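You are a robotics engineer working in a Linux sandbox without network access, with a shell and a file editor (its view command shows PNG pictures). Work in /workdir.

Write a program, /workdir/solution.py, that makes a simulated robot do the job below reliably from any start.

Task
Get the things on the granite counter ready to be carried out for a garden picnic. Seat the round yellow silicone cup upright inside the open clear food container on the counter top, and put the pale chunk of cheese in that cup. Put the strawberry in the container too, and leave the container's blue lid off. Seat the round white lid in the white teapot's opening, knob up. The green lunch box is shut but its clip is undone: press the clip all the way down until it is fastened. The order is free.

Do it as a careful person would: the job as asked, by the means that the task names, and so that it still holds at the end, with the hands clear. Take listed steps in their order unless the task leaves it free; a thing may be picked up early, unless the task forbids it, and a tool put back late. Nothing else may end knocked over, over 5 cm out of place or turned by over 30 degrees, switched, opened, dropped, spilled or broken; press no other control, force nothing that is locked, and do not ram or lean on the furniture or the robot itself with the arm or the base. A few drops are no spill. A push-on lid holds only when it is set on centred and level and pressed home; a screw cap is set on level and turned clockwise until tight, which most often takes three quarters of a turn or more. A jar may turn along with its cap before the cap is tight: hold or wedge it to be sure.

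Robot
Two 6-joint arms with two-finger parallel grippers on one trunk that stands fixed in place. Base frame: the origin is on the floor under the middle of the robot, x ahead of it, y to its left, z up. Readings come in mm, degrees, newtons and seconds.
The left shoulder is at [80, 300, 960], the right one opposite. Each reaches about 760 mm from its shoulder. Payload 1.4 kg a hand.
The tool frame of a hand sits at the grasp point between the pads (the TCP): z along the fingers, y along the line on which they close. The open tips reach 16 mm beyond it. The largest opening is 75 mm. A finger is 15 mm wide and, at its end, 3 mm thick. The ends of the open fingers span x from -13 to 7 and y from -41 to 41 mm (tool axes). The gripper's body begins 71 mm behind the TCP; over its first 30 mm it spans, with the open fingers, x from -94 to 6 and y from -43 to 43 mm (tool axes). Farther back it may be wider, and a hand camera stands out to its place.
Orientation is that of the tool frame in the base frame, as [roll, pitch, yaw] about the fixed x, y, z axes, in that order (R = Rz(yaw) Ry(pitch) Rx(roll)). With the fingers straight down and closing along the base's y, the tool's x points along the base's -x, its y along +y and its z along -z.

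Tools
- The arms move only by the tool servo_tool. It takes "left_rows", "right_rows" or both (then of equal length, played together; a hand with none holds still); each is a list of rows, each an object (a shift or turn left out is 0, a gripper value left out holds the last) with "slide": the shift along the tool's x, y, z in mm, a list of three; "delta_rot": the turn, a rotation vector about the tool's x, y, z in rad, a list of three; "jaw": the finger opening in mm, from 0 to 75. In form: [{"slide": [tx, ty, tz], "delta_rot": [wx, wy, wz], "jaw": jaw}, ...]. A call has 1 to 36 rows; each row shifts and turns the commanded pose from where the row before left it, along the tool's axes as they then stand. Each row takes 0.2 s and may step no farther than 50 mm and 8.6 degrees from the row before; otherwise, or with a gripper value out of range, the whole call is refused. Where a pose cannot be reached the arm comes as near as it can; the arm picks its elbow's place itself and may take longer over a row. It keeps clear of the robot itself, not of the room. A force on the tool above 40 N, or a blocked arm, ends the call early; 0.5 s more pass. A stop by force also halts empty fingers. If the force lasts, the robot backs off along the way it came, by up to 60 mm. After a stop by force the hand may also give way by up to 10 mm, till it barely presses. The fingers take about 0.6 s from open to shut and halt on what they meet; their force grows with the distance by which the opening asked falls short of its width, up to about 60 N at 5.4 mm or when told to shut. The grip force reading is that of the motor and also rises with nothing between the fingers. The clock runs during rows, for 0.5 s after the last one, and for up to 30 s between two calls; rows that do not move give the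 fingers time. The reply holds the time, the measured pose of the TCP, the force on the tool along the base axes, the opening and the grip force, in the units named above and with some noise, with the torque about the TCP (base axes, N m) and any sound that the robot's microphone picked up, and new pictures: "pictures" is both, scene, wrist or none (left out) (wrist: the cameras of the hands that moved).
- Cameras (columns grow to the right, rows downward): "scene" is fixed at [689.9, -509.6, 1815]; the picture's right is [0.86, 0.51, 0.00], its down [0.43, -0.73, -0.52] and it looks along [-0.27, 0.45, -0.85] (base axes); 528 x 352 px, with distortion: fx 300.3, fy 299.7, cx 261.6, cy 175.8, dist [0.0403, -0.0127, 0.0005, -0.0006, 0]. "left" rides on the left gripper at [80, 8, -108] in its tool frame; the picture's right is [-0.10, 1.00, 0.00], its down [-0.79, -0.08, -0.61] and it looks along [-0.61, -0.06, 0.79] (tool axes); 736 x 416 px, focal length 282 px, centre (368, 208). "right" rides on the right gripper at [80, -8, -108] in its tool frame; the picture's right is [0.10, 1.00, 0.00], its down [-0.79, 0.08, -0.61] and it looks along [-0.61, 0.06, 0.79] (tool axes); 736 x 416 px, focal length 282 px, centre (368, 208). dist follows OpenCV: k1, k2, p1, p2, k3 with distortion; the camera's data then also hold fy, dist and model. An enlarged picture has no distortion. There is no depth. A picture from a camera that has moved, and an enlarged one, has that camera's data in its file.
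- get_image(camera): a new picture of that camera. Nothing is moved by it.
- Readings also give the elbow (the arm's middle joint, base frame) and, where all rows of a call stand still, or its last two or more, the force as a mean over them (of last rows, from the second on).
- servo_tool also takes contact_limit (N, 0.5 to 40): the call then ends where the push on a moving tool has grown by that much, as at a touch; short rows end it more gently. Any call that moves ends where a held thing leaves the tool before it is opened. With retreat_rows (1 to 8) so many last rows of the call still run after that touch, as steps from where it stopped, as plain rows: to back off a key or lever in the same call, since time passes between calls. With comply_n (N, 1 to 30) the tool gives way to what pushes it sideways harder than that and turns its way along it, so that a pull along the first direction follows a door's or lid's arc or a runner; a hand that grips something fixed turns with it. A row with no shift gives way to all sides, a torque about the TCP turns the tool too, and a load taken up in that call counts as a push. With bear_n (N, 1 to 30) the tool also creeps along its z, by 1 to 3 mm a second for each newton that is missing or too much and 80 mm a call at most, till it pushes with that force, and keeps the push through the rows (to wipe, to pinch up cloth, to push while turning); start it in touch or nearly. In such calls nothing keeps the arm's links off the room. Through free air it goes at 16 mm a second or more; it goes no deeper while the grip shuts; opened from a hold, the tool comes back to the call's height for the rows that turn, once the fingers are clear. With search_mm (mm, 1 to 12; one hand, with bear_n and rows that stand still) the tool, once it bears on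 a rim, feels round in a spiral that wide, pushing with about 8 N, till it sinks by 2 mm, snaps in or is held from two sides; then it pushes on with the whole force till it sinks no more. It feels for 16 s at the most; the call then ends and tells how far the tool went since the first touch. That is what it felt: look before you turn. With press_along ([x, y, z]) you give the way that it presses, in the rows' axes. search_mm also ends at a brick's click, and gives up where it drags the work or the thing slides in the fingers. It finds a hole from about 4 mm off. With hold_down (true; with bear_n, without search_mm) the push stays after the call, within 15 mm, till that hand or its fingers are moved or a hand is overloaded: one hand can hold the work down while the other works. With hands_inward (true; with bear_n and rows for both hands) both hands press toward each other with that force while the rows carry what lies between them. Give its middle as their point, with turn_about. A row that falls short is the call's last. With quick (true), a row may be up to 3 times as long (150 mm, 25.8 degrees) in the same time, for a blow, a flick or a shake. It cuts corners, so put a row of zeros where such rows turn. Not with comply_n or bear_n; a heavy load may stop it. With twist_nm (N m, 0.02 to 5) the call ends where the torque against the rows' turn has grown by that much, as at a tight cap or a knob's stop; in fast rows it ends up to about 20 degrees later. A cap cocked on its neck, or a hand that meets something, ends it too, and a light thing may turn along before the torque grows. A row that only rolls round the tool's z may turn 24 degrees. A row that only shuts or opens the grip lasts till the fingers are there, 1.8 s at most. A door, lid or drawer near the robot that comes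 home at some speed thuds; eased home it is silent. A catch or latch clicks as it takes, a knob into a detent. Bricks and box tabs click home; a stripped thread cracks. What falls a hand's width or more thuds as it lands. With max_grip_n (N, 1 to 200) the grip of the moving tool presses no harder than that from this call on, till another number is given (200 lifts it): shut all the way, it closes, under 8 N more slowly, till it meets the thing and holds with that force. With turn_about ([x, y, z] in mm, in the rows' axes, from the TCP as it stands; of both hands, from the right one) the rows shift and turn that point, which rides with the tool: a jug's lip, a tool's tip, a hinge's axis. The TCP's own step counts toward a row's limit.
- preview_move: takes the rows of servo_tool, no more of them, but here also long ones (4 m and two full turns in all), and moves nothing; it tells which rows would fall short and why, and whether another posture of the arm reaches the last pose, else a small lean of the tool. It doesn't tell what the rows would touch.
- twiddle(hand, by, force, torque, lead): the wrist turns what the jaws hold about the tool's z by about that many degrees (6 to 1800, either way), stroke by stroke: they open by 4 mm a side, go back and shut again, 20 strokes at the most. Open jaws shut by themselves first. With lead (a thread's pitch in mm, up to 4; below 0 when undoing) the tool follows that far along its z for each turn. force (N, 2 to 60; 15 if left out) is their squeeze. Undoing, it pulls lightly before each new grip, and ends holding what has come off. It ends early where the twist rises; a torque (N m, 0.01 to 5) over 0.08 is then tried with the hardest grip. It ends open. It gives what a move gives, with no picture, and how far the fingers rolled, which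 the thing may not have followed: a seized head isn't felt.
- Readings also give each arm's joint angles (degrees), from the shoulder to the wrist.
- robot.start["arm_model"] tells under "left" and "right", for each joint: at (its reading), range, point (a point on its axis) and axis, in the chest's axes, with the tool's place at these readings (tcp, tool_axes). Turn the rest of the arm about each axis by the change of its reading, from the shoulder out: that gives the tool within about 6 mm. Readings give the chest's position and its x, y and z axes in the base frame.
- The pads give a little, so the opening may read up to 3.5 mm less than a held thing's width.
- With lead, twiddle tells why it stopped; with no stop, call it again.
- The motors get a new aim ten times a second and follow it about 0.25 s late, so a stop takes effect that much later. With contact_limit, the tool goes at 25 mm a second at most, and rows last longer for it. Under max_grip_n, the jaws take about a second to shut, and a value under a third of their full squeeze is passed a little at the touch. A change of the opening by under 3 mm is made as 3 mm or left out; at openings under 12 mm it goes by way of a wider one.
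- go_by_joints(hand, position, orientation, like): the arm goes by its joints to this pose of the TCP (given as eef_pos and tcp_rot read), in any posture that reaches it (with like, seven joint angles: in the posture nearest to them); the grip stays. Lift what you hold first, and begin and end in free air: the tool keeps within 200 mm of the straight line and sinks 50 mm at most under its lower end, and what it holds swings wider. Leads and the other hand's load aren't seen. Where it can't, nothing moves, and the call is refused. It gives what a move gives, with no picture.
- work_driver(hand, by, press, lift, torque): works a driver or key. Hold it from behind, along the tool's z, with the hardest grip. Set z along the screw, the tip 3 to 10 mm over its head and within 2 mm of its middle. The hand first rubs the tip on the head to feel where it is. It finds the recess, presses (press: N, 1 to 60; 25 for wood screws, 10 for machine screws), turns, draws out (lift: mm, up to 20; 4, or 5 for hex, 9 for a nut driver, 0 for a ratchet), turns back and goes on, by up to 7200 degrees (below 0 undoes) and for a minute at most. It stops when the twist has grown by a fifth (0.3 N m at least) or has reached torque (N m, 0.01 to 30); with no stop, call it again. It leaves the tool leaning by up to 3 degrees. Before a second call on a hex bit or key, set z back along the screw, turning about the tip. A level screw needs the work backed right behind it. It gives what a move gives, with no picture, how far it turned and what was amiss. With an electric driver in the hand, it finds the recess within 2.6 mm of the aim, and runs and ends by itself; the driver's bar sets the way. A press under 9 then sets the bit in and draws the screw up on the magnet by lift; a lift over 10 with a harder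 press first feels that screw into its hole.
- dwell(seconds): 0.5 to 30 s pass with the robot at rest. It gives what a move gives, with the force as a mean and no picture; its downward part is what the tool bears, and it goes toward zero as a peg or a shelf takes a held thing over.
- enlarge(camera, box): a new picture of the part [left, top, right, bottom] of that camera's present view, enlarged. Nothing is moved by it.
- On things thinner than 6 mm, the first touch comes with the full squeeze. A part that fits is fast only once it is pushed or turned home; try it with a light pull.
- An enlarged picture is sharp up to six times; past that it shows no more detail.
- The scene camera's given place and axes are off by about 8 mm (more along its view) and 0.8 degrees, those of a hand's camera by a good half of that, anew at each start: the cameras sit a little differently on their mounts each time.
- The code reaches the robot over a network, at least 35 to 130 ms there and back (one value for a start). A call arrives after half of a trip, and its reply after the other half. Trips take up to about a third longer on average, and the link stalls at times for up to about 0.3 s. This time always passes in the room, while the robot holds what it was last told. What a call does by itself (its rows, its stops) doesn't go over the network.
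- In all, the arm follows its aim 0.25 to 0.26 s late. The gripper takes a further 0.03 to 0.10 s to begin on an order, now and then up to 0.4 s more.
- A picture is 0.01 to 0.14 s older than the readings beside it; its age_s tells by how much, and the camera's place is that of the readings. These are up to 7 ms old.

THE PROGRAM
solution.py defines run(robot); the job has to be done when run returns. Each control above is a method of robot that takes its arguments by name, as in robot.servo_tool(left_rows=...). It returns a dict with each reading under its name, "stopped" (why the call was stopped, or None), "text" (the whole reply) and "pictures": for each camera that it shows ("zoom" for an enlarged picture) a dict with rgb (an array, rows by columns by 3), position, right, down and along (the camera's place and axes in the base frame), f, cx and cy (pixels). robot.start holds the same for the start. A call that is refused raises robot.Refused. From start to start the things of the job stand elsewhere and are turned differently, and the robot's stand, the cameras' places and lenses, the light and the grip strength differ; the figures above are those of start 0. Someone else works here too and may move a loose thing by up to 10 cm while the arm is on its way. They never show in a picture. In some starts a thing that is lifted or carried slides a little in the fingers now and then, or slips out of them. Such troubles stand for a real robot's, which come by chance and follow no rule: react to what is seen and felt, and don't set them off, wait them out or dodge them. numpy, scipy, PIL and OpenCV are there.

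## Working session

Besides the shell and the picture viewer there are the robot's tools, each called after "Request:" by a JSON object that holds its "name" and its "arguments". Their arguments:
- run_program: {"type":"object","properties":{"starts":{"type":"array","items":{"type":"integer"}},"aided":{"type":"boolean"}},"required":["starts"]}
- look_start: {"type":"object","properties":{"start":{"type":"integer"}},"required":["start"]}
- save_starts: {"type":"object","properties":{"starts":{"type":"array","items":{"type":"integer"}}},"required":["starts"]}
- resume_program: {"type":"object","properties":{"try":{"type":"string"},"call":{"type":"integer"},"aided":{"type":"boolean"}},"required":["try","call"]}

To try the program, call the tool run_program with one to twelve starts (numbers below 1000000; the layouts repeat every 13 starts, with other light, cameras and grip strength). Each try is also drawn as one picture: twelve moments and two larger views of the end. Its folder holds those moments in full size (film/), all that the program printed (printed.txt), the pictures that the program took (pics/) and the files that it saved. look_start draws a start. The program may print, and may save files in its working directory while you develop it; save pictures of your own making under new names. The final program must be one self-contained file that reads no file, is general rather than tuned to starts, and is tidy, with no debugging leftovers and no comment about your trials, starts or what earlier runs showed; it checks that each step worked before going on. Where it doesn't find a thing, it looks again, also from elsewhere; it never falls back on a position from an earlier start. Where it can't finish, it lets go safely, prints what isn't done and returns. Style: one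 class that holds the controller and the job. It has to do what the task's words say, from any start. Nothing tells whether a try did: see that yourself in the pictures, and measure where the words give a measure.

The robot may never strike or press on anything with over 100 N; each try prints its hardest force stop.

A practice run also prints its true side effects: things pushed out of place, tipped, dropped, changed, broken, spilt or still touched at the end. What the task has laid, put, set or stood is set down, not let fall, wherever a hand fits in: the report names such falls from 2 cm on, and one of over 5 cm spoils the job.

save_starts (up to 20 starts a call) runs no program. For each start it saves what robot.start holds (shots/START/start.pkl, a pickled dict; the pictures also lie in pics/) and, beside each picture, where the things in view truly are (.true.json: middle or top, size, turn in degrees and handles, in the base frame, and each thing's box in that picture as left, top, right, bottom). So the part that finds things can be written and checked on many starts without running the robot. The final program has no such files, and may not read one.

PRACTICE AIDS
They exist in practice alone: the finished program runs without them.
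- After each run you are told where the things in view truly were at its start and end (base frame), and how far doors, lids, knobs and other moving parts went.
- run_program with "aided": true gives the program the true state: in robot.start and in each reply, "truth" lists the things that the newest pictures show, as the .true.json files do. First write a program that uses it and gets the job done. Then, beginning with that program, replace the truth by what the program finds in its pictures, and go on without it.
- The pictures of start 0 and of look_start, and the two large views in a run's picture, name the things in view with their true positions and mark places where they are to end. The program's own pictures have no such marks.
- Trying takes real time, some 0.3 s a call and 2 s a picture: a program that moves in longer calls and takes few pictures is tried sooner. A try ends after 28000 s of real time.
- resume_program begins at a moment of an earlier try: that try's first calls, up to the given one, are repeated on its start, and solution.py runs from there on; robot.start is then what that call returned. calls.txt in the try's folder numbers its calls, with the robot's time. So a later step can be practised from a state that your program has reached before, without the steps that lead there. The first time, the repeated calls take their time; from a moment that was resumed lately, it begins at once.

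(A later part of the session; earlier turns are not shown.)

```bash
cd /workdir; sed -n 420,900p dev/core.py
```

```text
        spread = np.sign(fingers[:, 1:2]) * (R[..., 1] * np.reshape(gap, (-1, 1)) / 2).reshape(p.shape)[..., None, :]
        near = self.room(fingers @ flip(R) + p[..., None, :] + spread, gripped).min(-1)
        far = (self.room(body[:, :3] @ flip(R) + p[..., None, :]) - body[:, 3]).min(-1)
        return near, np.minimum(far, self.room(arm).min(-1) - 42)

    def risk(self, hand, p, R, gap, out, gripped):
        """How tight it is for the hand to be at these poses and to leave them along `out`."""
        q, slack = self.slack(hand, p, R)
        risk = np.where(slack > 0, 6 * np.exp(-slack.clip(0) / 6) + (q[:, 4] / 60) ** 2 + (q[:, 5] / 120) ** 2, np.inf)
        risk += (tilt_of(R) / 70 - .3) ** 2
        for height in (0, 25):
            within = np.flatnonzero(risk < 100)
            for i in np.array_split(within, len(within) // 1000 + 1):
                if len(i):
                    fingers, body = self.clearance(hand, p[i] + height * out[i], R[i], gap[i], (gripped, 'counter'))
                    risk[i] += (8 * np.exp(-fingers / 2.5) + 8 * np.exp(-body / 6)) / (1 + height / 10)
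        return risk

    def stances(self, hand, name, pinch, poses, play):
        """The tool's poses for each pinch of a thing at each of these poses, and their risks."""
        A = axes_of(poses)
        p, R, out = placed(pinch.p, poses), A[:, None] @ pinch.R, pinch.out @ flip(A)
        gap = np.tile(pinch.width + play, len(A))
        risk = self.risk(hand, p.reshape(-1, 3), R.reshape(-1, 3, 3), gap, out.reshape(-1, 3), name)
        return SimpleNamespace(p=p, R=R, out=out, risk=risk.reshape(len(A), -1))

    def own_risk(self, name, poses):
        """How near a thing comes to the others on its way down to these poses."""
        points = placed(THINGS[name].rough, poses)
        room = np.minimum(*(self.room(points + height * UP, (name, 'counter')).min(1) for height in (8, 18)))
        return 6 * np.exp(-room / 2.5)

    def raised(self, hand, p, R, height, back=0.0, lean=45):
        """A pose so much higher and back along the fingers, tilted (by `lean` at most) or drawn in as the reach needs it."""
        p = p + height * UP - back * R[:, 2]
        outward = np.r_[(p - SHOULDER[hand])[:2], 0]
        outward /= norm(outward)
        extra, inward = (g.ravel() for g in np.meshgrid(np.arange(0, lean + 1, 1.5), np.arange(0, 181, 10)))
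        places, axes = p - inward[:, None] * outward, spin(extra[:, None] * np.cross(outward, UP)) @ R
        slack = self.slack(hand, places, axes)[1]
        best = np.argmin(extra + inward + 100 * np.maximum(5 - slack, 0))
        return places[best], axes[best]

    def hover(self, hand, p, R, height):
        """A pose over the given one from which the camera sees both the work and the granite."""
        axis = np.cross(UP, R[:, 2])
        return self.raised(hand, p, spin(max(tilt_of(R) - 48, 0) * axis / (norm(axis) + 1e-9)) @ R, height, 10, 6)

    def sighted(self, hand):
        """Whether the hand points down enough for its camera to see the counter."""
        return tilt_of(self.pose(hand)[1]) < 62

    def way_to(self, hand, q, gap):
        """The postures along the first of some ways to q that keeps well clear of everything."""
        q0 = self.posture(hand)
        ends = [bent_pose(hand, end, self.errors[hand]) for end in (q0, q)]
        ways = [[q]]
        for height in (30, 60, 110, 170):
            first, last = (self.slack(hand, *self.raised(hand, *end, height, height / 4))[0] for end in ends)
            ways += [[first, q], [last, q], [first, last, q]]
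        ways.append([first, np.r_[first[0], -5, 70, 80, 0, first[5] / 2], np.r_[last[0], -5, 70, 80, 0, last[5] / 2], last, q])
        tried = []
        for way in ways:
            path = np.vstack([self.between(hand, a, b) for a, b in zip([q0] + way, way)])
            p, R = bent_pose(hand, np.vstack([q0, path]), self.errors[hand])
            room = np.minimum(*self.clearance(hand, p, R, gap))
            if self.held and self.held.hand == hand:
                load = THINGS[self.held.name].rough @ self.held.axes.T + self.held.place
                room = np.minimum(room, self.room(load @ flip(R) + p[:, None]).min(1))
            wanted = np.minimum(25, np.minimum(room[0] + norm(p - p[0]) / 5, room[-1] + norm(p - p[-1]) / 5) - 3)
            tried.append(((wanted - room).max(), path))
            if tried[-1][0] <= 0:
                break
        return min(tried, key=lambda way: way[0])[1]

    def travel(self, hand, q, jaw=None):
        """Go to a posture round all that is in the way."""
        for _ in range(2):
            if self.follow(hand, *links(hand, self.way_to(hand, q, max(self.gap(hand), jaw or 0)))[4:], jaw=jaw):
                return
        raise Trouble('the arm did not get to its place')

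    def park(self, hand):
        if abs(self.posture(hand) - self.mirrored(hand, PARK)).max() > 12:
            self.travel(hand, self.mirrored(hand, PARK))

    def go(self, hand, p, R, jaw=None):
        """Travel to a true pose, with the other arm out of the way."""
        self.park(OTHER[hand])
        self.travel(hand, self.slack(hand, p, R)[0], jaw)

    def vantage(self, target, distance, steep, used=()):
        """A hand, a free pose from which its camera sees a spot, and its heading there, unlike those used."""
        heading, dip, away, roll = (g.ravel() for g in np.meshgrid(
            np.arange(-105, 106, 15), steep + np.arange(-20, 11, 5), distance * np.array([.8, 1, 1.25]), np.arange(-105, 106, 15)))
        gaze = aimed(heading, 90 - dip, roll)
        R = gaze @ turn(1, 20)
        cost = ((dip - steep) / 10) ** 2 + (5 * np.log(away / distance)) ** 2 + 10 * (dip < 5)
        for other in used:
            cost += 8 * np.exp(-((heading - other) / 40) ** 2)
        choices = []
        for hand in SIDE:
            p = target - away[:, None] * gaze[:, :, 2] - R @ self.mount[hand][0]
            q, slack = self.slack(hand, p, R)
            own = cost + (norm(q - self.posture(hand)) / 130) ** 2 + 4 * np.exp(-slack.clip(-50) / 5) + 1e3 * (p[:, 0] < 250)
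            best = np.argsort(own)[:200]
            room = np.minimum(*self.clearance(hand, p[best], R[best], self.gap(hand)))
            own[best] += np.maximum(25 - room, 0)
            i = best[own[best].argmin()]
            choices.append((own[i], hand, p[i], R[i], heading[i]))
        return min(choices, key=lambda choice: choice[0])[1:]

    # ------------------------------------------------- knowing where the hands are

    def snap(self, hand):
        return self.robot.get_image(camera=hand)['pictures'][hand]

    def calibrate(self, hand, shots):
        """Find the camera's seat on the hand from the fingers' edges in (picture, opening) shots."""
        picture = shots[0][0]
        C = spin(unspin(self.reading(hand)[1].T @ np.c_[picture['right'], picture['down'], picture['along']]))
        origin, centre = np.array([80, 8 * SIDE[hand], -108.0]), np.array([picture['cx'], picture['cy']]) - .5

        def pixels(points, shift, twist=(0, 0, 0)):
            d = ((points - origin) @ C - shift) @ spin(twist)
            return d[..., :2] / d[..., 2:] * picture['f'] + centre

        z, x = np.linspace(14, -45, 30), np.linspace(-4, -40, 20)
        outlines = []
        for shot, gap in shots:
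            outer = np.c_[np.full(30, 6.3), gap / 2 + np.interp(z, FINGER_Z, FINGER_THICK), z]
            inner = np.c_[x, gap / 2 - .7 - .052 * x, np.interp(x, BACK_X, BACK_Z)]
            tip = np.array([[6.5, gap / 2 + .8, 16], [6.5, gap / 2 + 1.2, 16]])
            points, normals = [], []
            for side in (1, -1):
                for curve, outward in ((outer, side), (inner, -side), (tip, 0)):
                    points.append(curve * [1, side, 1])
                    n = np.gradient(pixels(points[-1], 0), axis=0)[:, ::-1] * [1, -1]
                    normals.append(n / norm(n)[:, None] * np.sign(n[:, :1]) * outward if outward else [[0, -1]] * 2)
            outlines.append((np.vstack(points), np.vstack(normals), blur(np.sqrt(shot['rgb'].max(2) * 1.0), .7)))
        across = np.arange(-12, 12.1, .6)
        shifts = np.stack(np.meshgrid(across, across, np.arange(-24, 25, 1.5)), -1).reshape(-1, 41, 1, 3)
        scores = np.zeros(shifts.shape[:2])
        for points, n, grey in outlines:
            u = pixels(points[::2], shifts).reshape(len(shifts), -1, 2)
            step = 2 * np.tile(n[::2], (41, 1))
            scores += np.clip(sample(grey, u + step) - sample(grey, u - step), -1, 2).reshape(len(shifts), 41, -1).mean(2)
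        seat = np.r_[shifts.reshape(-1, 3)[scores.argmax()], 0, 0, 0]
        for reach in (4, 2, 2):
            t, seen = np.arange(-reach, reach + .01, .1), []
            for points, n, grey in outlines:
                u = pixels(points, seat[:3], seat[3:])[:, None] + n[:, None] * t[:, None]
                rise = sample(grey ** 2, u + .7 * n[:, None]) - sample(grey ** 2, u - .7 * n[:, None])
                i = rise.argmax(1)
                ok = (rise.max(1) > 8) & (i > 0) & (i < len(t) - 1)
                seen.append((points[ok], u[ok, i[ok]], n[ok]))
            points, u, n = map(np.vstack, zip(*seen))
            seat = optimize.least_squares(
                lambda s: np.r_[((pixels(points, s[:3], s[3:]) - u) * n).sum(1), s[:3] / 8, s[3:] / .6],
                seat, loss='soft_l1', f_scale=.4).x
        self.mount[hand] = origin + C @ seat[:3], C @ spin(seat[3:])

    def view_of(self, hand, picture):
        """A hand camera's picture with the camera's likely pose and the hand masked out."""
        p, R = self.pose(hand)
        origin, C = self.mount[hand]
        K = np.array([[picture['f'], 0, picture['cx'] - .5], [0, picture['f'], picture['cy'] - .5], [0, 0, 1]])
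        view = SimpleNamespace(hand=hand, q=self.posture(hand), rgb=picture['rgb'], K=K, p=p + R @ origin, C=R @ C,
                               cues=None, sure=False)
        g = self.gap(hand) / 2
        finger = np.array([[7, g - 1, 17], [7, g + 3, 17], [-5, g - 1, 16], [7, g + 24, -46], [7, g + 24, -62],
                           [-40, g + 24, -62], [-70, g, -55], [-22, g - 1, 2], [7, g, -62]])
        body = np.array([[7, -50, -53], [7, 50, -53], [-60, 50, -110], [-60, -50, -110]])
        free = np.full(view.rgb.shape[:2], 255, np.uint8)
        for part in (finger, finger * [1, -1, 1], body):
            cv2.fillConvexPoly(free, cv2.convexHull(project(view, part @ R.T + p).astype(np.int32)), 0)
        view.free = cv2.erode(free, np.ones((5, 5), np.uint8))
        view.grey = np.log(view.rgb.mean(2, dtype=np.float32) + 10)
        return view

    @staticmethod
    def flatten(view, image, grid, size, height=0.0):
        """A picture drawn as a map of a level plane, and the mm that one of its pixels covers there."""
        H = plane_to_picture(view, height) @ grid
        flat = cv2.warpPerspective(image, H, size, flags=cv2.WARP_INVERSE_MAP | cv2.INTER_LINEAR,
                                   borderMode=cv2.BORDER_REPLICATE)
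        free = cv2.warpPerspective(view.free, H, size, flags=cv2.WARP_INVERSE_MAP) > 0
        dx = (grid[0, 0] * np.arange(size[0]) + grid[0, 2] - view.p[0]).astype(np.float32)
        dy = (grid[1, 1] * np.arange(size[1]) + grid[1, 2] - view.p[1]).astype(np.float32)[:, None]
        drop = max(view.p[2] - TOP - height, 1e-3)
        depth = dx * view.C[0, 2] + dy * view.C[1, 2] - drop * view.C[2, 2]
        grain = depth * np.sqrt(dx * dx + dy * dy + drop ** 2) / drop / view.K[0, 0]
        return flat, np.where(free & (depth > 20), grain, 1e6)

    def speckle(self, view):
        """The granite's pattern as this view shows it from above, and its weight."""
        flat, grain = self.flatten(view, view.grey, FINE, FINE_SIZE)
        flat = blur(flat, .7) - blur(flat, 4)
        usable = grain < 5
        return (flat / (np.sqrt(blur(flat * flat, 5)) + .02) * usable).astype(np.float32), \
            (usable / (1 + grain ** 2)).astype(np.float32)

    @staticmethod
    def match(first, second, search, most=150):
        """Places on two maps of the granite that show the same spot."""
        half, s = 12, int(search / FINE[0, 0])
        shared = ((first[1] > 0) & (second[1] > 0)).astype(np.uint8)
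        shared = cv2.erode(shared, np.ones((2 * half + 1,) * 2, np.uint8), borderValue=0)
        step = int(np.clip(np.sqrt(shared.sum() / most), 7, 20))
        padded, found = np.pad(second[0], s), []
        for j, i in np.argwhere(shared[::step, ::step]) * step:
            c = cv2.matchTemplate(padded[j - half:j + half + 2 * s + 1, i - half:i + half + 2 * s + 1],
                                  first[0][j - half:j + half + 1, i - half:i + half + 1], cv2.TM_CCOEFF_NORMED)
            _, best, _, (x, y) = cv2.minMaxLoc(c)
            if best > .5 and 0 < x < 2 * s and 0 < y < 2 * s:
                peak_x, peak_y = 2 * best - c[y, x - 1] - c[y, x + 1], 2 * best - c[y - 1, x] - c[y + 1, x]
                if min(peak_x, peak_y) > .04:
                    found.append([i, j, i + x - s + (c[y, x + 1] - c[y, x - 1]) / 2 / peak_x,
                                  j + y - s + (c[y + 1, x] - c[y - 1, x]) / 2 / peak_y])
        if len(found) < 10:
            return None
        a, b = mapped(FINE, np.array(found)[:, :2]), mapped(FINE, np.array(found)[:, 2:])
        H, agree = cv2.findHomography(a, b, cv2.RANSAC, 2.5, maxIters=5000)
        return None if H is None or agree.sum() < 10 else (a[agree[:, 0] > 0], b[agree[:, 0] > 0])

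    def knit(self, views):
        """Move the views' poses till all of them show one and the same counter top."""
        expected = [(view.p, view.C) for view in views]
        pull = np.array([1 / 8] * 3 + [1 / 3] * 3) ** 2
        for search in (60, 25, 5):
            maps, ties = [self.speckle(view) for view in views], []
            for i in range(len(views)):
                for j in range(i):
                    pair = self.match(maps[i], maps[j], search)
                    if pair:
                        ties.append((i, j, mapped(plane_to_picture(views[i]), pair[0]),
                                     mapped(plane_to_picture(views[j]), pair[1])))
            for slack in (5, 5, 5, 1, 1, 1):
                Hs = [[plane_to_picture(view, 0, nudge) for nudge in np.vstack([np.zeros(6), np.eye(6) * .01])]
                      for view in views]
                A = np.diag(np.tile(pull, len(views)))
                b = -np.concatenate([pull * np.r_[view.p - p, unspin(view.C @ C.T)] for view, (p, C) in zip(views, expected)])
                for i, j, u, w in ties:
                    steps = [Hs[j][0] @ np.linalg.inv(H) for H in Hs[i]] + [H @ np.linalg.inv(Hs[i][0]) for H in Hs[j][1:]]
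                    miss = np.array([np.c_[mapped(H, u) - w, mapped(np.linalg.inv(H), w) - u] for H in steps])
                    miss /= 1.5 * np.sqrt(1 + (norm(miss[0])[:, None] / slack) ** 2)
                    J = (miss[1:] - miss[0]).reshape(12, -1) / .01
                    own = np.r_[6 * i:6 * i + 6, 6 * j:6 * j + 6]
                    A[np.ix_(own, own)] += J @ J.T
                    b[own] -= J @ miss[0].ravel()
                for view, nudge in zip(views, np.linalg.solve(A, b).reshape(-1, 6)):
                    view.p, view.C = view.p + nudge[:3], spin(nudge[3:]) @ view.C
        for k, view in enumerate(views):
            view.granite = np.vstack([np.zeros((0, 2))] + [tie[2 + tie[:2].index(k)] for tie in ties if k in tie[:2]])
            view.sure = len(view.granite) >= 40
            view.doubt = np.diag([.3] * 3 + [.08] * 3) ** 2

    def arm_misfit(self, hand, errors, fixes, scale=1.0):
        """How far the camera poses that were seen lie from those of the arm's model."""
        p, R = bent_pose(hand, np.array([fix.q for fix in fixes]), errors)
        origin, C = self.mount[hand]
        pivot = np.array([500, 0, TOP])
        seen = (np.array([fix.p for fix in fixes]) - pivot) * scale + pivot
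        miss = np.c_[p + R @ origin - seen, unspin(R @ C @ flip(np.array([fix.C for fix in fixes])))]
        return np.r_[np.concatenate([fix.weight @ m for fix, m in zip(fixes, miss)]), errors / ARM_SPREAD]

    @staticmethod
    def weighed(view, roughness):
        doubt = view.doubt + np.diag([roughness] * 3 + [roughness / 4] * 3) ** 2
        return SimpleNamespace(q=view.q, p=view.p, C=view.C, doubt=view.doubt,
                               weight=np.linalg.inv(np.linalg.cholesky(doubt)))

    def map_counter(self, views):
        """From the survey's views: the granite's map, the arms' errors and the counter's front edge."""
        self.knit(views)
        views = [view for view in views if view.sure]
        for hand in SIDE:
            self.fixes[hand] = [self.weighed(view, .7) for view in views if view.hand == hand]
            if len(self.fixes[hand]) < 2:
                raise Trouble('the counter top was not recognised')
        n = len(ARM_SPREAD)
        x = optimize.least_squares(
            lambda x: np.r_[self.arm_misfit('left', x[:n], self.fixes['left'], 1 + x[-1] / 100),
                            self.arm_misfit('right', x[n:-1], self.fixes['right'], 1 + x[-1] / 100), x[-1] / .5],
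            np.zeros(2 * n + 1)).x
        self.errors = {'left': x[:n], 'right': x[n:-1]}
        for item in views + self.fixes['left'] + self.fixes['right']:
            item.p = item.p + (item.p - [500, 0, TOP]) * x[-1] / 100
        maps = [self.speckle(view) for view in views]
        agree, count = 0, 1e-6
        for i, (pattern, weight) in enumerate(maps):
            self.add_to_map(pattern, weight)
            for other, other_weight in maps[:i]:
                agree = agree + (pattern * other * weight * other_weight).sum(0)
                count = count + (weight * other_weight).sum(0)
        agree = agree / (count + 1)
        self.edge = FINE[0, 2] + FINE[0, 0] * np.argmin(np.cumsum(agree[:240] - np.percentile(agree[:300], 80) / 2))
        for view in views:
            self.add_cues(view)
        return views

    def add_to_map(self, pattern, weight):
        weight = np.minimum(weight, .5) ** 2
        self.texture = (self.texture * self.cover + pattern * weight) / (self.cover + weight + 1e-9)
        self.cover = self.cover + weight

    def register(self, view):
        """Fix a view's pose against the granite's map."""
        p0, C0 = view.p, view.C
        cover = self.cover * (FINE[0, 0] * np.arange(FINE_SIZE[0]) + FINE[0, 2] > self.edge)
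        for search in (20, 5):
            pair = self.match(self.speckle(view), (self.texture, cover), search, 400)
            if pair is None:
                view.p, view.C = p0, C0
                return
            view.granite = mapped(plane_to_picture(view), pair[0])
            view.p, view.C = p0, C0
            fit = optimize.least_squares(
                lambda x: np.r_[(mapped(np.linalg.inv(plane_to_picture(view, 0, x)), view.granite) - pair[1]).ravel() / .6,
                                x[:3] / 5, x[3:] / 1.5], np.zeros(6), loss='soft_l1')
            view.p, view.C = p0 + fit.x[:3], spin(fit.x[3:]) @ C0
        view.doubt = 2 * np.linalg.inv(fit.jac.T @ fit.jac)
        view.sure = True

    def look(self, hand):
        """Take a picture, and learn from it where the hand truly is."""
        view = self.view_of(hand, self.snap(hand))
        if view.p[2] > TOP + 25:
            self.register(view)
        if view.sure:
            fixes = self.fixes[hand][-24:] + [self.weighed(view, .1)]
            self.errors[hand] = optimize.least_squares(lambda x: self.arm_misfit(hand, x, fixes), self.errors[hand]).x
            self.fixes[hand].append(self.weighed(view, .7))
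        self.add_cues(view)
        return view

    # -------------------------------------------------------- finding the things

    def add_cues(self, view):
        """Colour cues against the granite's own colour, and where each thing's colour shows."""
        if view.sure:
            self.white[view.hand] = np.median(sample(np.log(blur(view.rgb, 4) + 8), view.granite[None, :3000])[0], 0)
        level = np.log(blur(view.rgb, .7) + 8) - self.white[view.hand]
        r, g, b = np.moveaxis(np.exp(level), 2, 0)
        warm, gold, light = level[..., 0] - level[..., 1], level[..., 1] - level[..., 2], level.mean(2)
        pale, cool = gold - 1.15 * warm, -warm - gold
        if view.sure:
            cool = cool - self.light_on_granite(view, cool)
        view.cues = {'cool': cool / .15, 'pale': ramp(pale, -.3, .25) * 2.75 - 1.25 * ramp(pale, .4, .7),
                     'yellow': (r + g - 2 * b) / .9, 'red': (r - g) / .6,
                     'green': (2.15 * g - b - 1.15 * r) / .55}
        coloured = cv2.morphologyEx(((abs(pale) > .13) | (cool > .45)).astype(np.uint8), cv2.MORPH_OPEN, np.ones((2, 2)))
        view.plain = view.free * (1 - cv2.dilate(coloured, np.ones((3, 3))))
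        grey = ramp(cool, .03, .13) * (1 - coloured)
        view.shows = {
            'box': ramp(-warm, .03, .12) * ramp(gold, .15, .35),
            'cup': ramp(gold, .55, .85) * ramp(-abs(warm - .2), -.4, -.25),
            'berry': ramp(warm, .4, .7) * ramp(warm - gold, .1, .4),
            'cheese': ramp(pale, .08, .16) * ramp(-pale, -.5, -.38) * ramp(warm, -.14, -.08),
            'teapot': grey * ramp(light, -.4, 0), 'lid': grey * ramp(light, 0, .2), 'container': grey}

    @staticmethod
    def light_on_granite(view, tint):
        """The smooth part of a tint that comes from the light, judged at the spots known to be granite."""
        H = plane_to_picture(view)
        spots, values = mapped(np.linalg.inv(H), view.granite), sample(blur(tint, 3), view.granite[None])[0]
        low, high = np.percentile(spots, (2, 98), axis=0)

        def terms(places):
            x, y = np.moveaxis((np.clip(places, low, high) - (low + high) / 2) / 200, -1, 0)
            return np.stack([np.ones_like(x), x, y, x * x, x * y, y * y], -1)

        A, weight = terms(spots), np.ones(len(spots))
        for _ in range(8):
            field = np.linalg.solve((A.T * weight) @ A + .3 * np.eye(6), (A.T * weight) @ values)
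            miss = values - A @ field
            weight = 1 / (1 + (miss / np.where(miss > 0, .02, .05)) ** 2)
        return cv2.warpPerspective((terms(CELLS) @ field).astype(np.float32), H @ COARSE, tint.shape[::-1],
                                   borderMode=cv2.BORDER_REPLICATE)

    def evidence(self, views, name, heights):
        """A map of how much of a thing's colour the views show at these heights."""
        total, count = 0, .5
        for view in views:
            for height in heights:
                flat, grain = self.flatten(view, blur(view.shows[name], 1.2), COARSE, COARSE_SIZE, height)
                total, count = total + flat * (grain < 14) / len(heights), count + (grain < 14) / len(heights)
        return (total / count).astype(np.float32)

    def likely_places(self, views, name, near=None, within=130):
        """The places, best first, where a blob of the thing's colour and size stands."""
        thing = THINGS[name]
        x, y = CELLS[..., 0], CELLS[..., 1]
        r = np.hypot(*np.mgrid[-38:39, -38:39]) * COARSE[0, 0]
        disc, ring = r <= thing.radius, abs(r - 1.5 * thing.radius - 12) < 10
        score = cv2.filter2D(self.evidence(views, name, thing.heights), -1, disc / disc.sum() - .7 * ring / ring.sum())
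        allowed = x > self.edge + thing.radius / 2
        if near is not None:
            allowed &= np.hypot(x - near[0], y - near[1]) < within
        for other, at in self.at.items():
            if other != name and near is None:
                allowed &= np.hypot(x - at[0], y - at[1]) > .7 * (THINGS[other].radius + thing.radius)
        peaks = allowed & (score > .08) & (score == ndimage.maximum_filter(score, 9))
        return np.c_[x[peaks], y[peaks]][np.argsort(-score[peaks])[:3]]

    @staticmethod
    def contour(view, points, most):
        """Spots along a hull's outline, each as a blend of two of its points, with their outward normals."""
        u = project(view, points)
        i = cv2.convexHull(u.astype(np.float32), returnPoints=False)[:, 0]
        j = np.roll(i, -1)
        side = u[j] - u[i]
        length = norm(side) + 1e-9
        start = np.r_[0, np.cumsum(length)]
        s = np.linspace(0, start[-1], int(np.clip(start[-1] / 3, 16, most)), endpoint=False)
        k = np.searchsorted(start, s, 'right') - 1
        part = ((s - start[k]) / length[k])[:, None]
        return lambda p: p[i[k]] * (1 - part) + p[j[k]] * part, side[k, ::-1] * [1, -1] / length[k, None]

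    def scan(self, views, name, place):
        """The pose near a rough place at which a thing's outline meets the strongest edges."""
        thing = THINGS[name]
        step = 2 + thing.radius / 15
        shifts = np.c_[np.mgrid[-6:7, -6:7].reshape(2, -1).T * step, np.zeros(169)]
        scores = np.zeros((len(thing.yaws), len(shifts)))
        for view in views:
            depth = (np.r_[place, TOP] - view.p) @ view.C[:, 2]
            if depth < thing.radius:
                continue
            across = max(1.5, step * view.K[0, 0] / depth)
            cue = blur(view.cues[thing.cue], across / 2)
            for score, yaw in zip(scores, thing.yaws):
                points = placed(thing.hull, standing(*place, yaw))
                spots, normal = self.contour(view, points, 48)
                u = project(view, spots(points) + shifts[:, None])
                inner, outer = u - across * normal, u + across * normal
                clear = np.minimum(*(sample(view.plain if thing.cue == 'cool' else view.free, w) for w in (inner, outer))) > 250
                score += (np.clip(sample(cue, inner) - sample(cue, outer), -.3, .7) * clear).mean(1)
        k, i = np.unravel_index(scores.argmax(), scores.shape)
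        return standing(*place + shifts[i, :2], thing.yaws[k])

    def outline(self, view, points, cue, search):
        """Seek the edges of a hull's outline in a view, up to so many mm from where they should be."""
        depth = (points - view.p) @ view.C[:, 2]
        if depth.min() < 15:
            return None
        spots, normal = self.contour(view, points, 120)
        on = project(view, spots(points))
        reach = np.clip(np.ceil(search * view.K[0, 0] / depth.mean()), 2, 60)
        t = np.arange(-reach - 2, reach + 2.01, .5)
        probes = on[:, None] + normal[:, None] * t[:, None]
        windows = np.lib.stride_tricks.sliding_window_view
        clear = windows(sample(view.plain if cue == 'cool' else view.free, probes) > 250, 9, 1).all(2)
        drop = windows(sample(view.cues[cue], probes), 9, 1) @ (np.array([.3, .6, 1, .8, 0, -.8, -1, -.6, -.3]) / 2.7) * clear
        t = t[4:-4]
        best = np.clip((drop * (1 - .3 * (t / reach) ** 2)).argmax(1), 1, len(t) - 2)
        a, b, c = (drop[np.arange(len(on)), best + d] for d in (-1, 0, 1))
        offset = t[best] + .25 * np.clip((c - a) / np.maximum(2 * b - a - c, 1e-6), -1, 1)
        weight = np.minimum(b / .6, 1) * (b >= np.maximum(a, c)) * (b > .2)
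        return SimpleNamespace(view=view, spots=spots, normal=normal, edge=on + normal * offset[:, None],
                               weight=weight, open=clear[:, len(t) // 2],
                               near=abs(offset) < 1 + 1.2 * view.K[0, 0] / depth.mean())

    def fit(self, views, shape, count, cue, searches):
        """Fit the hull shape(x), whose `count` values scatter by 1 about 0, to its outlines.

        Gives x, the share of the outline that is borne out, and how much of it shows.
        """
        x = np.zeros(count)
        for search in searches + (3,):
            lines = [line for line in (self.outline(view, shape(x), cue, search) for view in views)
                     if line and line.open.sum() > 3]
            if not lines:
                return x, 0.0, 0.0

            def misfit(y):
                points = shape(y)
                return np.concatenate([
                    ((project(n.view, n.spots(points)) - n.edge) * n.normal).sum(1) * n.weight for n in lines] + [y])

            x = optimize.least_squares(misfit, x, loss='cauchy', f_scale=max(.7, search / 4), max_nfev=12).x
```

```bash
cd /workdir; sed -n 900,1200p dev/core.py
```

```text
            x = optimize.least_squares(misfit, x, loss='cauchy', f_scale=max(.7, search / 4), max_nfev=12).x
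        support = sum((n.weight * n.near * n.open).sum() for n in lines) / sum(n.open.sum() for n in lines)
        return x, support, sum(n.open.mean() for n in lines)

    def refine(self, views, name, at, searches=(8, 4), rise=0, tilt=0):
        """A thing's pose near `at`, with so much freedom to rise and tilt, and how well its outline bears that out."""
        thing = THINGS[name]
        spread = np.array([30, 30, rise, tilt, tilt, 30 * thing.core.any()])
        loose = np.diag(spread)[spread > 0]
        x, support, shown = self.fit(views, lambda x: placed(thing.hull, at + x @ loose), len(loose), thing.cue, searches)
        return at + x @ loose, support * (shown > .3)

    def find(self, views, name, near=None):
        """Where a thing stands, or None, and how well its outline bears that out."""
        rise = 0 if any(view.sure for view in views) else 10
        tries = [self.refine(views, name, near, rise=rise)] if near is not None else []
        if not tries or tries[0][1] < .55:
            for place in self.likely_places(views, name, near):
                at, support = self.refine(views, name, self.scan(views, name, place), (10, 5), rise)
                if near is None or norm(at[:2] - near[:2]) > 8:
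                    tries.append((at, support - .1 * (near is not None)))
        return max(tries, key=lambda fit: fit[1], default=(None, 0.0))

    @staticmethod
    def filled(view, name, at):
        """The share of a thing's silhouette that shows its colour."""
        area = np.zeros_like(view.free)
        cv2.fillConvexPoly(area, cv2.convexHull(project(view, placed(THINGS[name].hull, at)).astype(np.int32)), 255)
        return view.shows[name][(area & view.free) > 0].sum() / (np.count_nonzero(area & view.free) + 20)

    def teapot_yaw(self, views, at):
        """The heading of the teapot's handle."""
        yaws = np.arange(0, 360, 3.0)
        points = THINGS['teapot'].extras[:, :3] @ flip(turn(2, yaws)) + at[:3]
        total, count = 0, 1e-6
        for view in views:
            free = view.free.copy()
            cv2.fillConvexPoly(free, cv2.convexHull(project(view, placed(THINGS['teapot'].hull, at)).astype(np.int32)), 0)
            u = project(view, points)
            seen = sample(free, u) > 250
            total, count = total + (sample(view.shows['teapot'], u) - .4) * seen, count + seen
        return yaws[np.argmax((total / (count + 1)).sum(1))]

    def survey(self):
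        """Raise the hands, learn the cameras' seats, map the counter and find everything on it."""
        views = []
        for hand in SIDE:
            p, _ = self.reading(hand)
            self.line(hand, np.array([300, p[1], 1010]), aimed(0, 5))
            self.swing(hand, self.mirrored(hand, PARK))
        for hand in SIDE:
            self.swing(hand, self.mirrored(hand, SURVEY[0]))
            shots = []
            for opening in (75, 36):
                self.jaws(hand, opening)
                shots.append((self.snap(hand), self.gap(hand)))
            self.calibrate(hand, shots)
            views.append(self.view_of(hand, shots[-1][0]))
            for posture in SURVEY[1:]:
                self.swing(hand, self.mirrored(hand, posture), jaw=12)
                views.append(self.view_of(hand, self.snap(hand)))
            self.swing(hand, self.mirrored(hand, PARK))
        views = self.map_counter(views)
        for name in THINGS:
            at, support = self.find(views, name)
            if support > .3:
                self.note(name, at, views)

    def within(self, name, host):
        """Whether a thing's middle is over the hollow of another."""
        if name == host or name not in self.at or host not in self.at:
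            return False
        thing, at = THINGS[host], self.at[host]
        offset = abs((self.at[name][:2] - at[:2]) @ turn(2, at[5])[:2, :2]) - thing.core
        return norm(offset.clip(0)) < {'container': 18, 'cup': 12, 'teapot': 55}[host]

    def note(self, name, at, views=()):
        """Take down where a thing is now; what is in the container has gone along with it."""
        if name == 'container':
            for other in [other for other in ('berry', 'cup', 'cheese') if self.within(other, name)]:
                spun = (at[5] - self.at[name][5] + 90) % 180 - 90
                self.at[other][:3] = at[:3] + turn(2, spun) @ (self.at[other][:3] - self.at[name][:3])
                self.at[other][5] += spun
        if name == 'teapot' and views and (name not in self.at or norm(at[:2] - self.at[name][:2]) > 8):
            at[5] = self.teapot_yaw(views, at)
        self.at[name] = at
        self.doubted.discard(name)

    def views_of(self, target, distance, steep):
        """More and more views of a spot, each from another side."""
        views, used = [], []
        for _ in range(3):
            hand, p, R, heading = self.vantage(target, distance, steep, used)
            self.go(hand, p, R)
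            views.append(self.look(hand))
            used.append(heading)
            yield views

    def locate(self, name):
        """Find a thing anew: near where it was, from more and more sides, then all over the counter."""
        if name in self.at:
            near = standing(*self.at[name][[0, 1, 5]])
            for views in self.views_of(near[:3] + 25 * UP, 260, 55):
                at, support = self.find(views, name, near)
                self.debug('locate', name, at, support)
                if support > .5:
                    return self.note(name, at, views)
            del self.at[name]
        views = []
        for hand in SIDE:
            self.park(OTHER[hand])
            for posture in SURVEY:
                self.travel(hand, self.mirrored(hand, posture))
                views.append(self.look(hand))
        at, support = self.find(views, name)
        if support < .3:
            raise Trouble(f'the {name} was not found')
        self.note(name, at, views)

    # ------------------------------------------------------ taking and putting

    def turnings(self, name, at, step=10):
        """The poses that a thing at `at` may be taken to have: any yaw, if it is round."""
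        yaws = [at[5]] if THINGS[name].core.any() else range(0, 360, step)
        return np.array([np.r_[at[:5], yaw] for yaw in yaws])

    def goals(self, name, count):
        """Poses at which a thing may be let go where the job wants it, and what speaks against each."""
        how = HANDLING[name]
        u = self.chance.uniform(-1, 1, (count, 6))
        local = np.mean(how.spots, 1) + np.ptp(how.spots, axis=1) * u[:, :3] / 2
        if name == 'berry':
            local[:, 0] = np.sign(local[:, 0]) * 16 + .6 * local[:, 0]
        poses = np.c_[placed(local, self.at[how.host]), u[:, 3:] * [how.lean, how.lean, 180]]
        cost = (local[:, 2] - how.spots[2][0]) / 10 + (u[:, 3:5] ** 2).sum(1) * how.lean / 15
        if how.host == 'container':
            cost += self.own_risk(name, poses)
        if name == 'berry':
            cost += self.crowding(poses)
        return poses, cost

    def crowding(self, berries):
        """How hard the berry, at each of these poses, makes it to get the cup in beside it."""
        if 'cup' not in self.at or self.within('cup', 'container'):
            return 0
        how = HANDLING['cup']
        cups, cost = self.goals('cup', 500)
        cost += np.min([self.stances(hand, 'cup', how.pinch, cups, how.narrow).risk.min(1) for hand in SIDE], 0).clip(0, 20)
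        return (cost - cost.min() + 3 * np.exp((41 - norm(berries[:, None, :2] - cups[:, :2])) / 3)).min(1)

    def free_spots(self, name, yaws=(-180, 180), count=150):
        """Poses on the front part of the counter at which there is room for a thing."""
        low = [self.edge + THINGS[name].radius + 22, -400, TOP + 2, 0, 0, yaws[0]]
        poses = self.chance.uniform(low, [self.edge + 200, 400, TOP + 2, 0, 0, yaws[1]], (count, 6))
        return poses[self.room(placed(THINGS[name].rough, poses), (name, 'counter')).min(1) > 25]

    def plan(self, name, goals, cost, sliding=False):
        """The least risky hand and pinch to take a thing to one of these goals."""
        how, takes, plans = HANDLING[name], self.turnings(name, self.at[name]), []
        stages = [takes[0] + (goals - takes[0]) * part for part in (.25, .5, .75)] if sliding else []
        for hand in SIDE:
            take = self.stances(hand, name, how.pinch, takes, how.wide).risk
            put = self.stances(hand, name, how.pinch, goals, how.narrow).risk + np.reshape(cost, (-1, 1))
            for poses in stages:
                put += self.stances(hand, name, how.pinch, poses, 0).risk / 2 + self.own_risk(name, poses)[:, None]
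            risk = take.min(0) + put.min(0)
            k = risk.argmin()
            plans.append(SimpleNamespace(risk=risk[k], hand=hand, pinch=k, yaw=takes[take[:, k].argmin(), 5],
                                         goal=goals[put[:, k].argmin()]))
        return min(plans, key=lambda plan: plan.risk)

    def relay(self, name, goals, cost):
        """The risk of taking a thing to its goal in two legs, and the spot on the counter between them."""
        how, spots = HANDLING[name], self.free_spots(name)
        poses = np.vstack([self.turnings(name, spot, 20) for spot in spots])
        first, second = [], []
        for hand in SIDE:
            take = self.stances(hand, name, how.pinch, self.turnings(name, self.at[name]), how.wide).risk.min(0)
            put = (self.stances(hand, name, how.pinch, goals, how.narrow).risk + cost[:, None]).min(0)
            there = self.stances(hand, name, how.pinch, poses, how.wide).risk.reshape(len(spots), -1, len(put)).min(1)
            first.append((take + there).min(1))
            second.append((there + put).min(1))
        risk = np.min(first, 0) + np.min(second, 0) + norm(spots[:, :2] - self.at[name][:2]) / 400
        return risk.min(), spots[risk.argmin()]

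    def confirm(self, hand, name, at):
        """The pose of a thing that the hand is about to grip, as its camera now shows it."""
        view = self.look(hand)
        seen, support = self.find([view], name, at)
        self.debug('take', name, seen, support, at, view)
        if support > .4 and norm(seen[:2] - at[:2]) < 12:
            return seen
        if support > .4 and view.sure:
            self.note(name, seen)
        if support > .4 or self.filled(view, name, at) < .3:
            raise Trouble(f'the {name} is not where it was')
        return at

    def grip(self, name, plan):
        """Go for a thing, watching it all the way, and shut the fingers on it."""
        how, hand, k = HANDLING[name], plan.hand, plan.pinch
        at = np.r_[self.at[name][:5], plan.yaw]
        width = how.pinch.width[k]

        def grasp(height):
            return placed(how.pinch.p[k] + height * how.pinch.out[k], at)[0], axes_of(at) @ how.pinch.R[k]

        self.go(hand, *self.hover(hand, *grasp(15), 55), width + how.wide)
        for height, within in ((22, 3), (0, 1.5), (0, 2.5)):
            if self.sighted(hand):
                at = self.confirm(hand, name, at)
            self.reach(hand, *self.raised(hand, *grasp(height), 0) if height else grasp(0), within, 12)
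        p, R = self.pose(hand)
        self.squeeze(hand, how, width)
        place = (at[:3] - p) @ R
        place[1] = -how.pinch.p[k] @ how.pinch.R[k][:, 1]
        self.held = SimpleNamespace(name=name, hand=hand, place=place, axes=R.T @ axes_of(at), width=width,
                                    out=how.pinch.out[k] @ how.pinch.R[k])
        self.debug('shut', name)
        if not self.feels_held():
            self.held = None
            self.jaws(hand, width + how.wide)
            raise Trouble(f'the fingers missed the {name}')

    def squeeze(self, hand, how, width):
        """Shut the fingers. A force limit is overrun at the touch, so food is felt for in half millimetres."""
        if not how.soft:
            return self.jaws(hand, 0, max_grip_n=how.squeeze)
        for opening in np.arange(width + 1, width - 7, -.5):
            self.play(hand, [{'jaw': opening + 4}, {}, {'jaw': opening}, {}, {}], max_grip_n=200)
            if self.reply[hand + '_gripper_force'] > how.squeeze:
                break

    def feels_held(self):
        held = self.held
        return max(held.width - 10, .6) < self.gap(held.hand) < held.width + 10 and self.reply[held.hand + '_gripper_force'] > .6

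    def held_at(self):
        p, R = self.pose(self.held.hand)
        return pose_of(p + R @ self.held.place, R @ self.held.axes)

    def take(self, name, plan):
        """Grip a thing and lift it."""
        self.grip(name, plan)
        hand, at = plan.hand, self.at.pop(name)
        p, R = self.pose(hand)
        self.line(hand, *self.raised(hand, p, R, 18), step=8)
        if self.sighted(hand):
            self.line(hand, *self.raised(hand, p, R, 62 if at[2] - TOP > 1 else 32))
        else:
            self.line(hand, *self.hover(hand, p, R, 75))
        self.check_hold(self.look(hand))

    def check_hold(self, view):
        """Make sure that the thing is still in the fingers, and see whether it has slid or turned in them."""
        held, thing = self.held, THINGS[self.held.name]
        if not self.feels_held():
            raise Trouble(f'the {held.name} slipped out of the fingers')
        if view is None:
            return
        p, R = self.pose(held.hand)
        ways = np.array([[2.4, 0, 1.8, 0, 0, 0, 0], [0, 0, 0, 0, 4, 0, 0], [0, 0, 0, 0, 0, 0, .1], [-1.2, 0, 1.6, 0, 0, 0, 0],
                         [0, 1, 0, 0, 0, 0, 0], [0, 0, 0, 2, 0, 0, 0], [0, 0, 0, 0, 0, 2, 0]])
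        ways = ways[{'berry': [0], 'cheese': [0, 1], 'cup': [0, 1, 2], 'lid': [0, 1, 3, 4, 5, 6]}[held.name]]

        def hold(x):
            S, pads = spin(x @ ways[:, 3:6]), np.array([0, 0, 8])
            return pads + S @ (held.place - pads) + x @ ways[:, :3], S @ held.axes

        def hull(x):
            place, axes = hold(x)
            return (thing.hull @ axes.T + place) * [1, 1 - x @ ways[:, 6], 1] @ R.T + p

        x, support, _ = self.fit([view], hull, len(ways), thing.cue, (10, 4))
        was = self.held_at(); print('   hold', np.round(x @ ways, 2))  #dev
        if support > .4:
            held.place, held.axes = hold(x)
        self.debug('in hand', held.name, self.held_at(), support, was, view)

    def put(self, goals, cost, host=None):
        """Set the held thing down at the best of these goals; tells False if their host has moved meanwhile."""
        held, hand, how = self.held, self.held.hand, HANDLING[self.held.name]
        pinch = SimpleNamespace(p=-(held.place @ held.axes)[None], R=held.axes.T[None], out=(held.out @ held.axes)[None],
                                width=np.array([self.gap(hand)]))
        risk = self.stances(hand, held.name, pinch, goals, how.narrow).risk[:, 0] + cost
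        if risk.min() > 25:
            raise Trouble(f'there is no room to set the {held.name} down')
        goal = goals[risk.argmin()].copy()
        anchor = 'container' if host and self.within(host, 'container') else host
        base = self.at.get(anchor)
        over = self.at[host][2] + how.over - goal[2] if host else 30
        print('   put risk', risk.min(), host and (goal[:3] - base[:3]) @ axes_of(base))  #dev

        def stance(height):
            R = axes_of(goal) @ held.axes.T
            return self.raised(hand, goal[:3] - R @ held.place, R, height) if height else (goal[:3] - R @ held.place, R)

        self.go(hand, *stance(over + 5) if tilt_of(stance(over + 5)[1]) < 56 else self.hover(hand, *stance(over), 25))
        for height, lower, within in ((over, .45 * over, 2), (0, 0, 1.2)):
            view = self.look(hand) if self.sighted(hand) else None
            self.check_hold(view)
```

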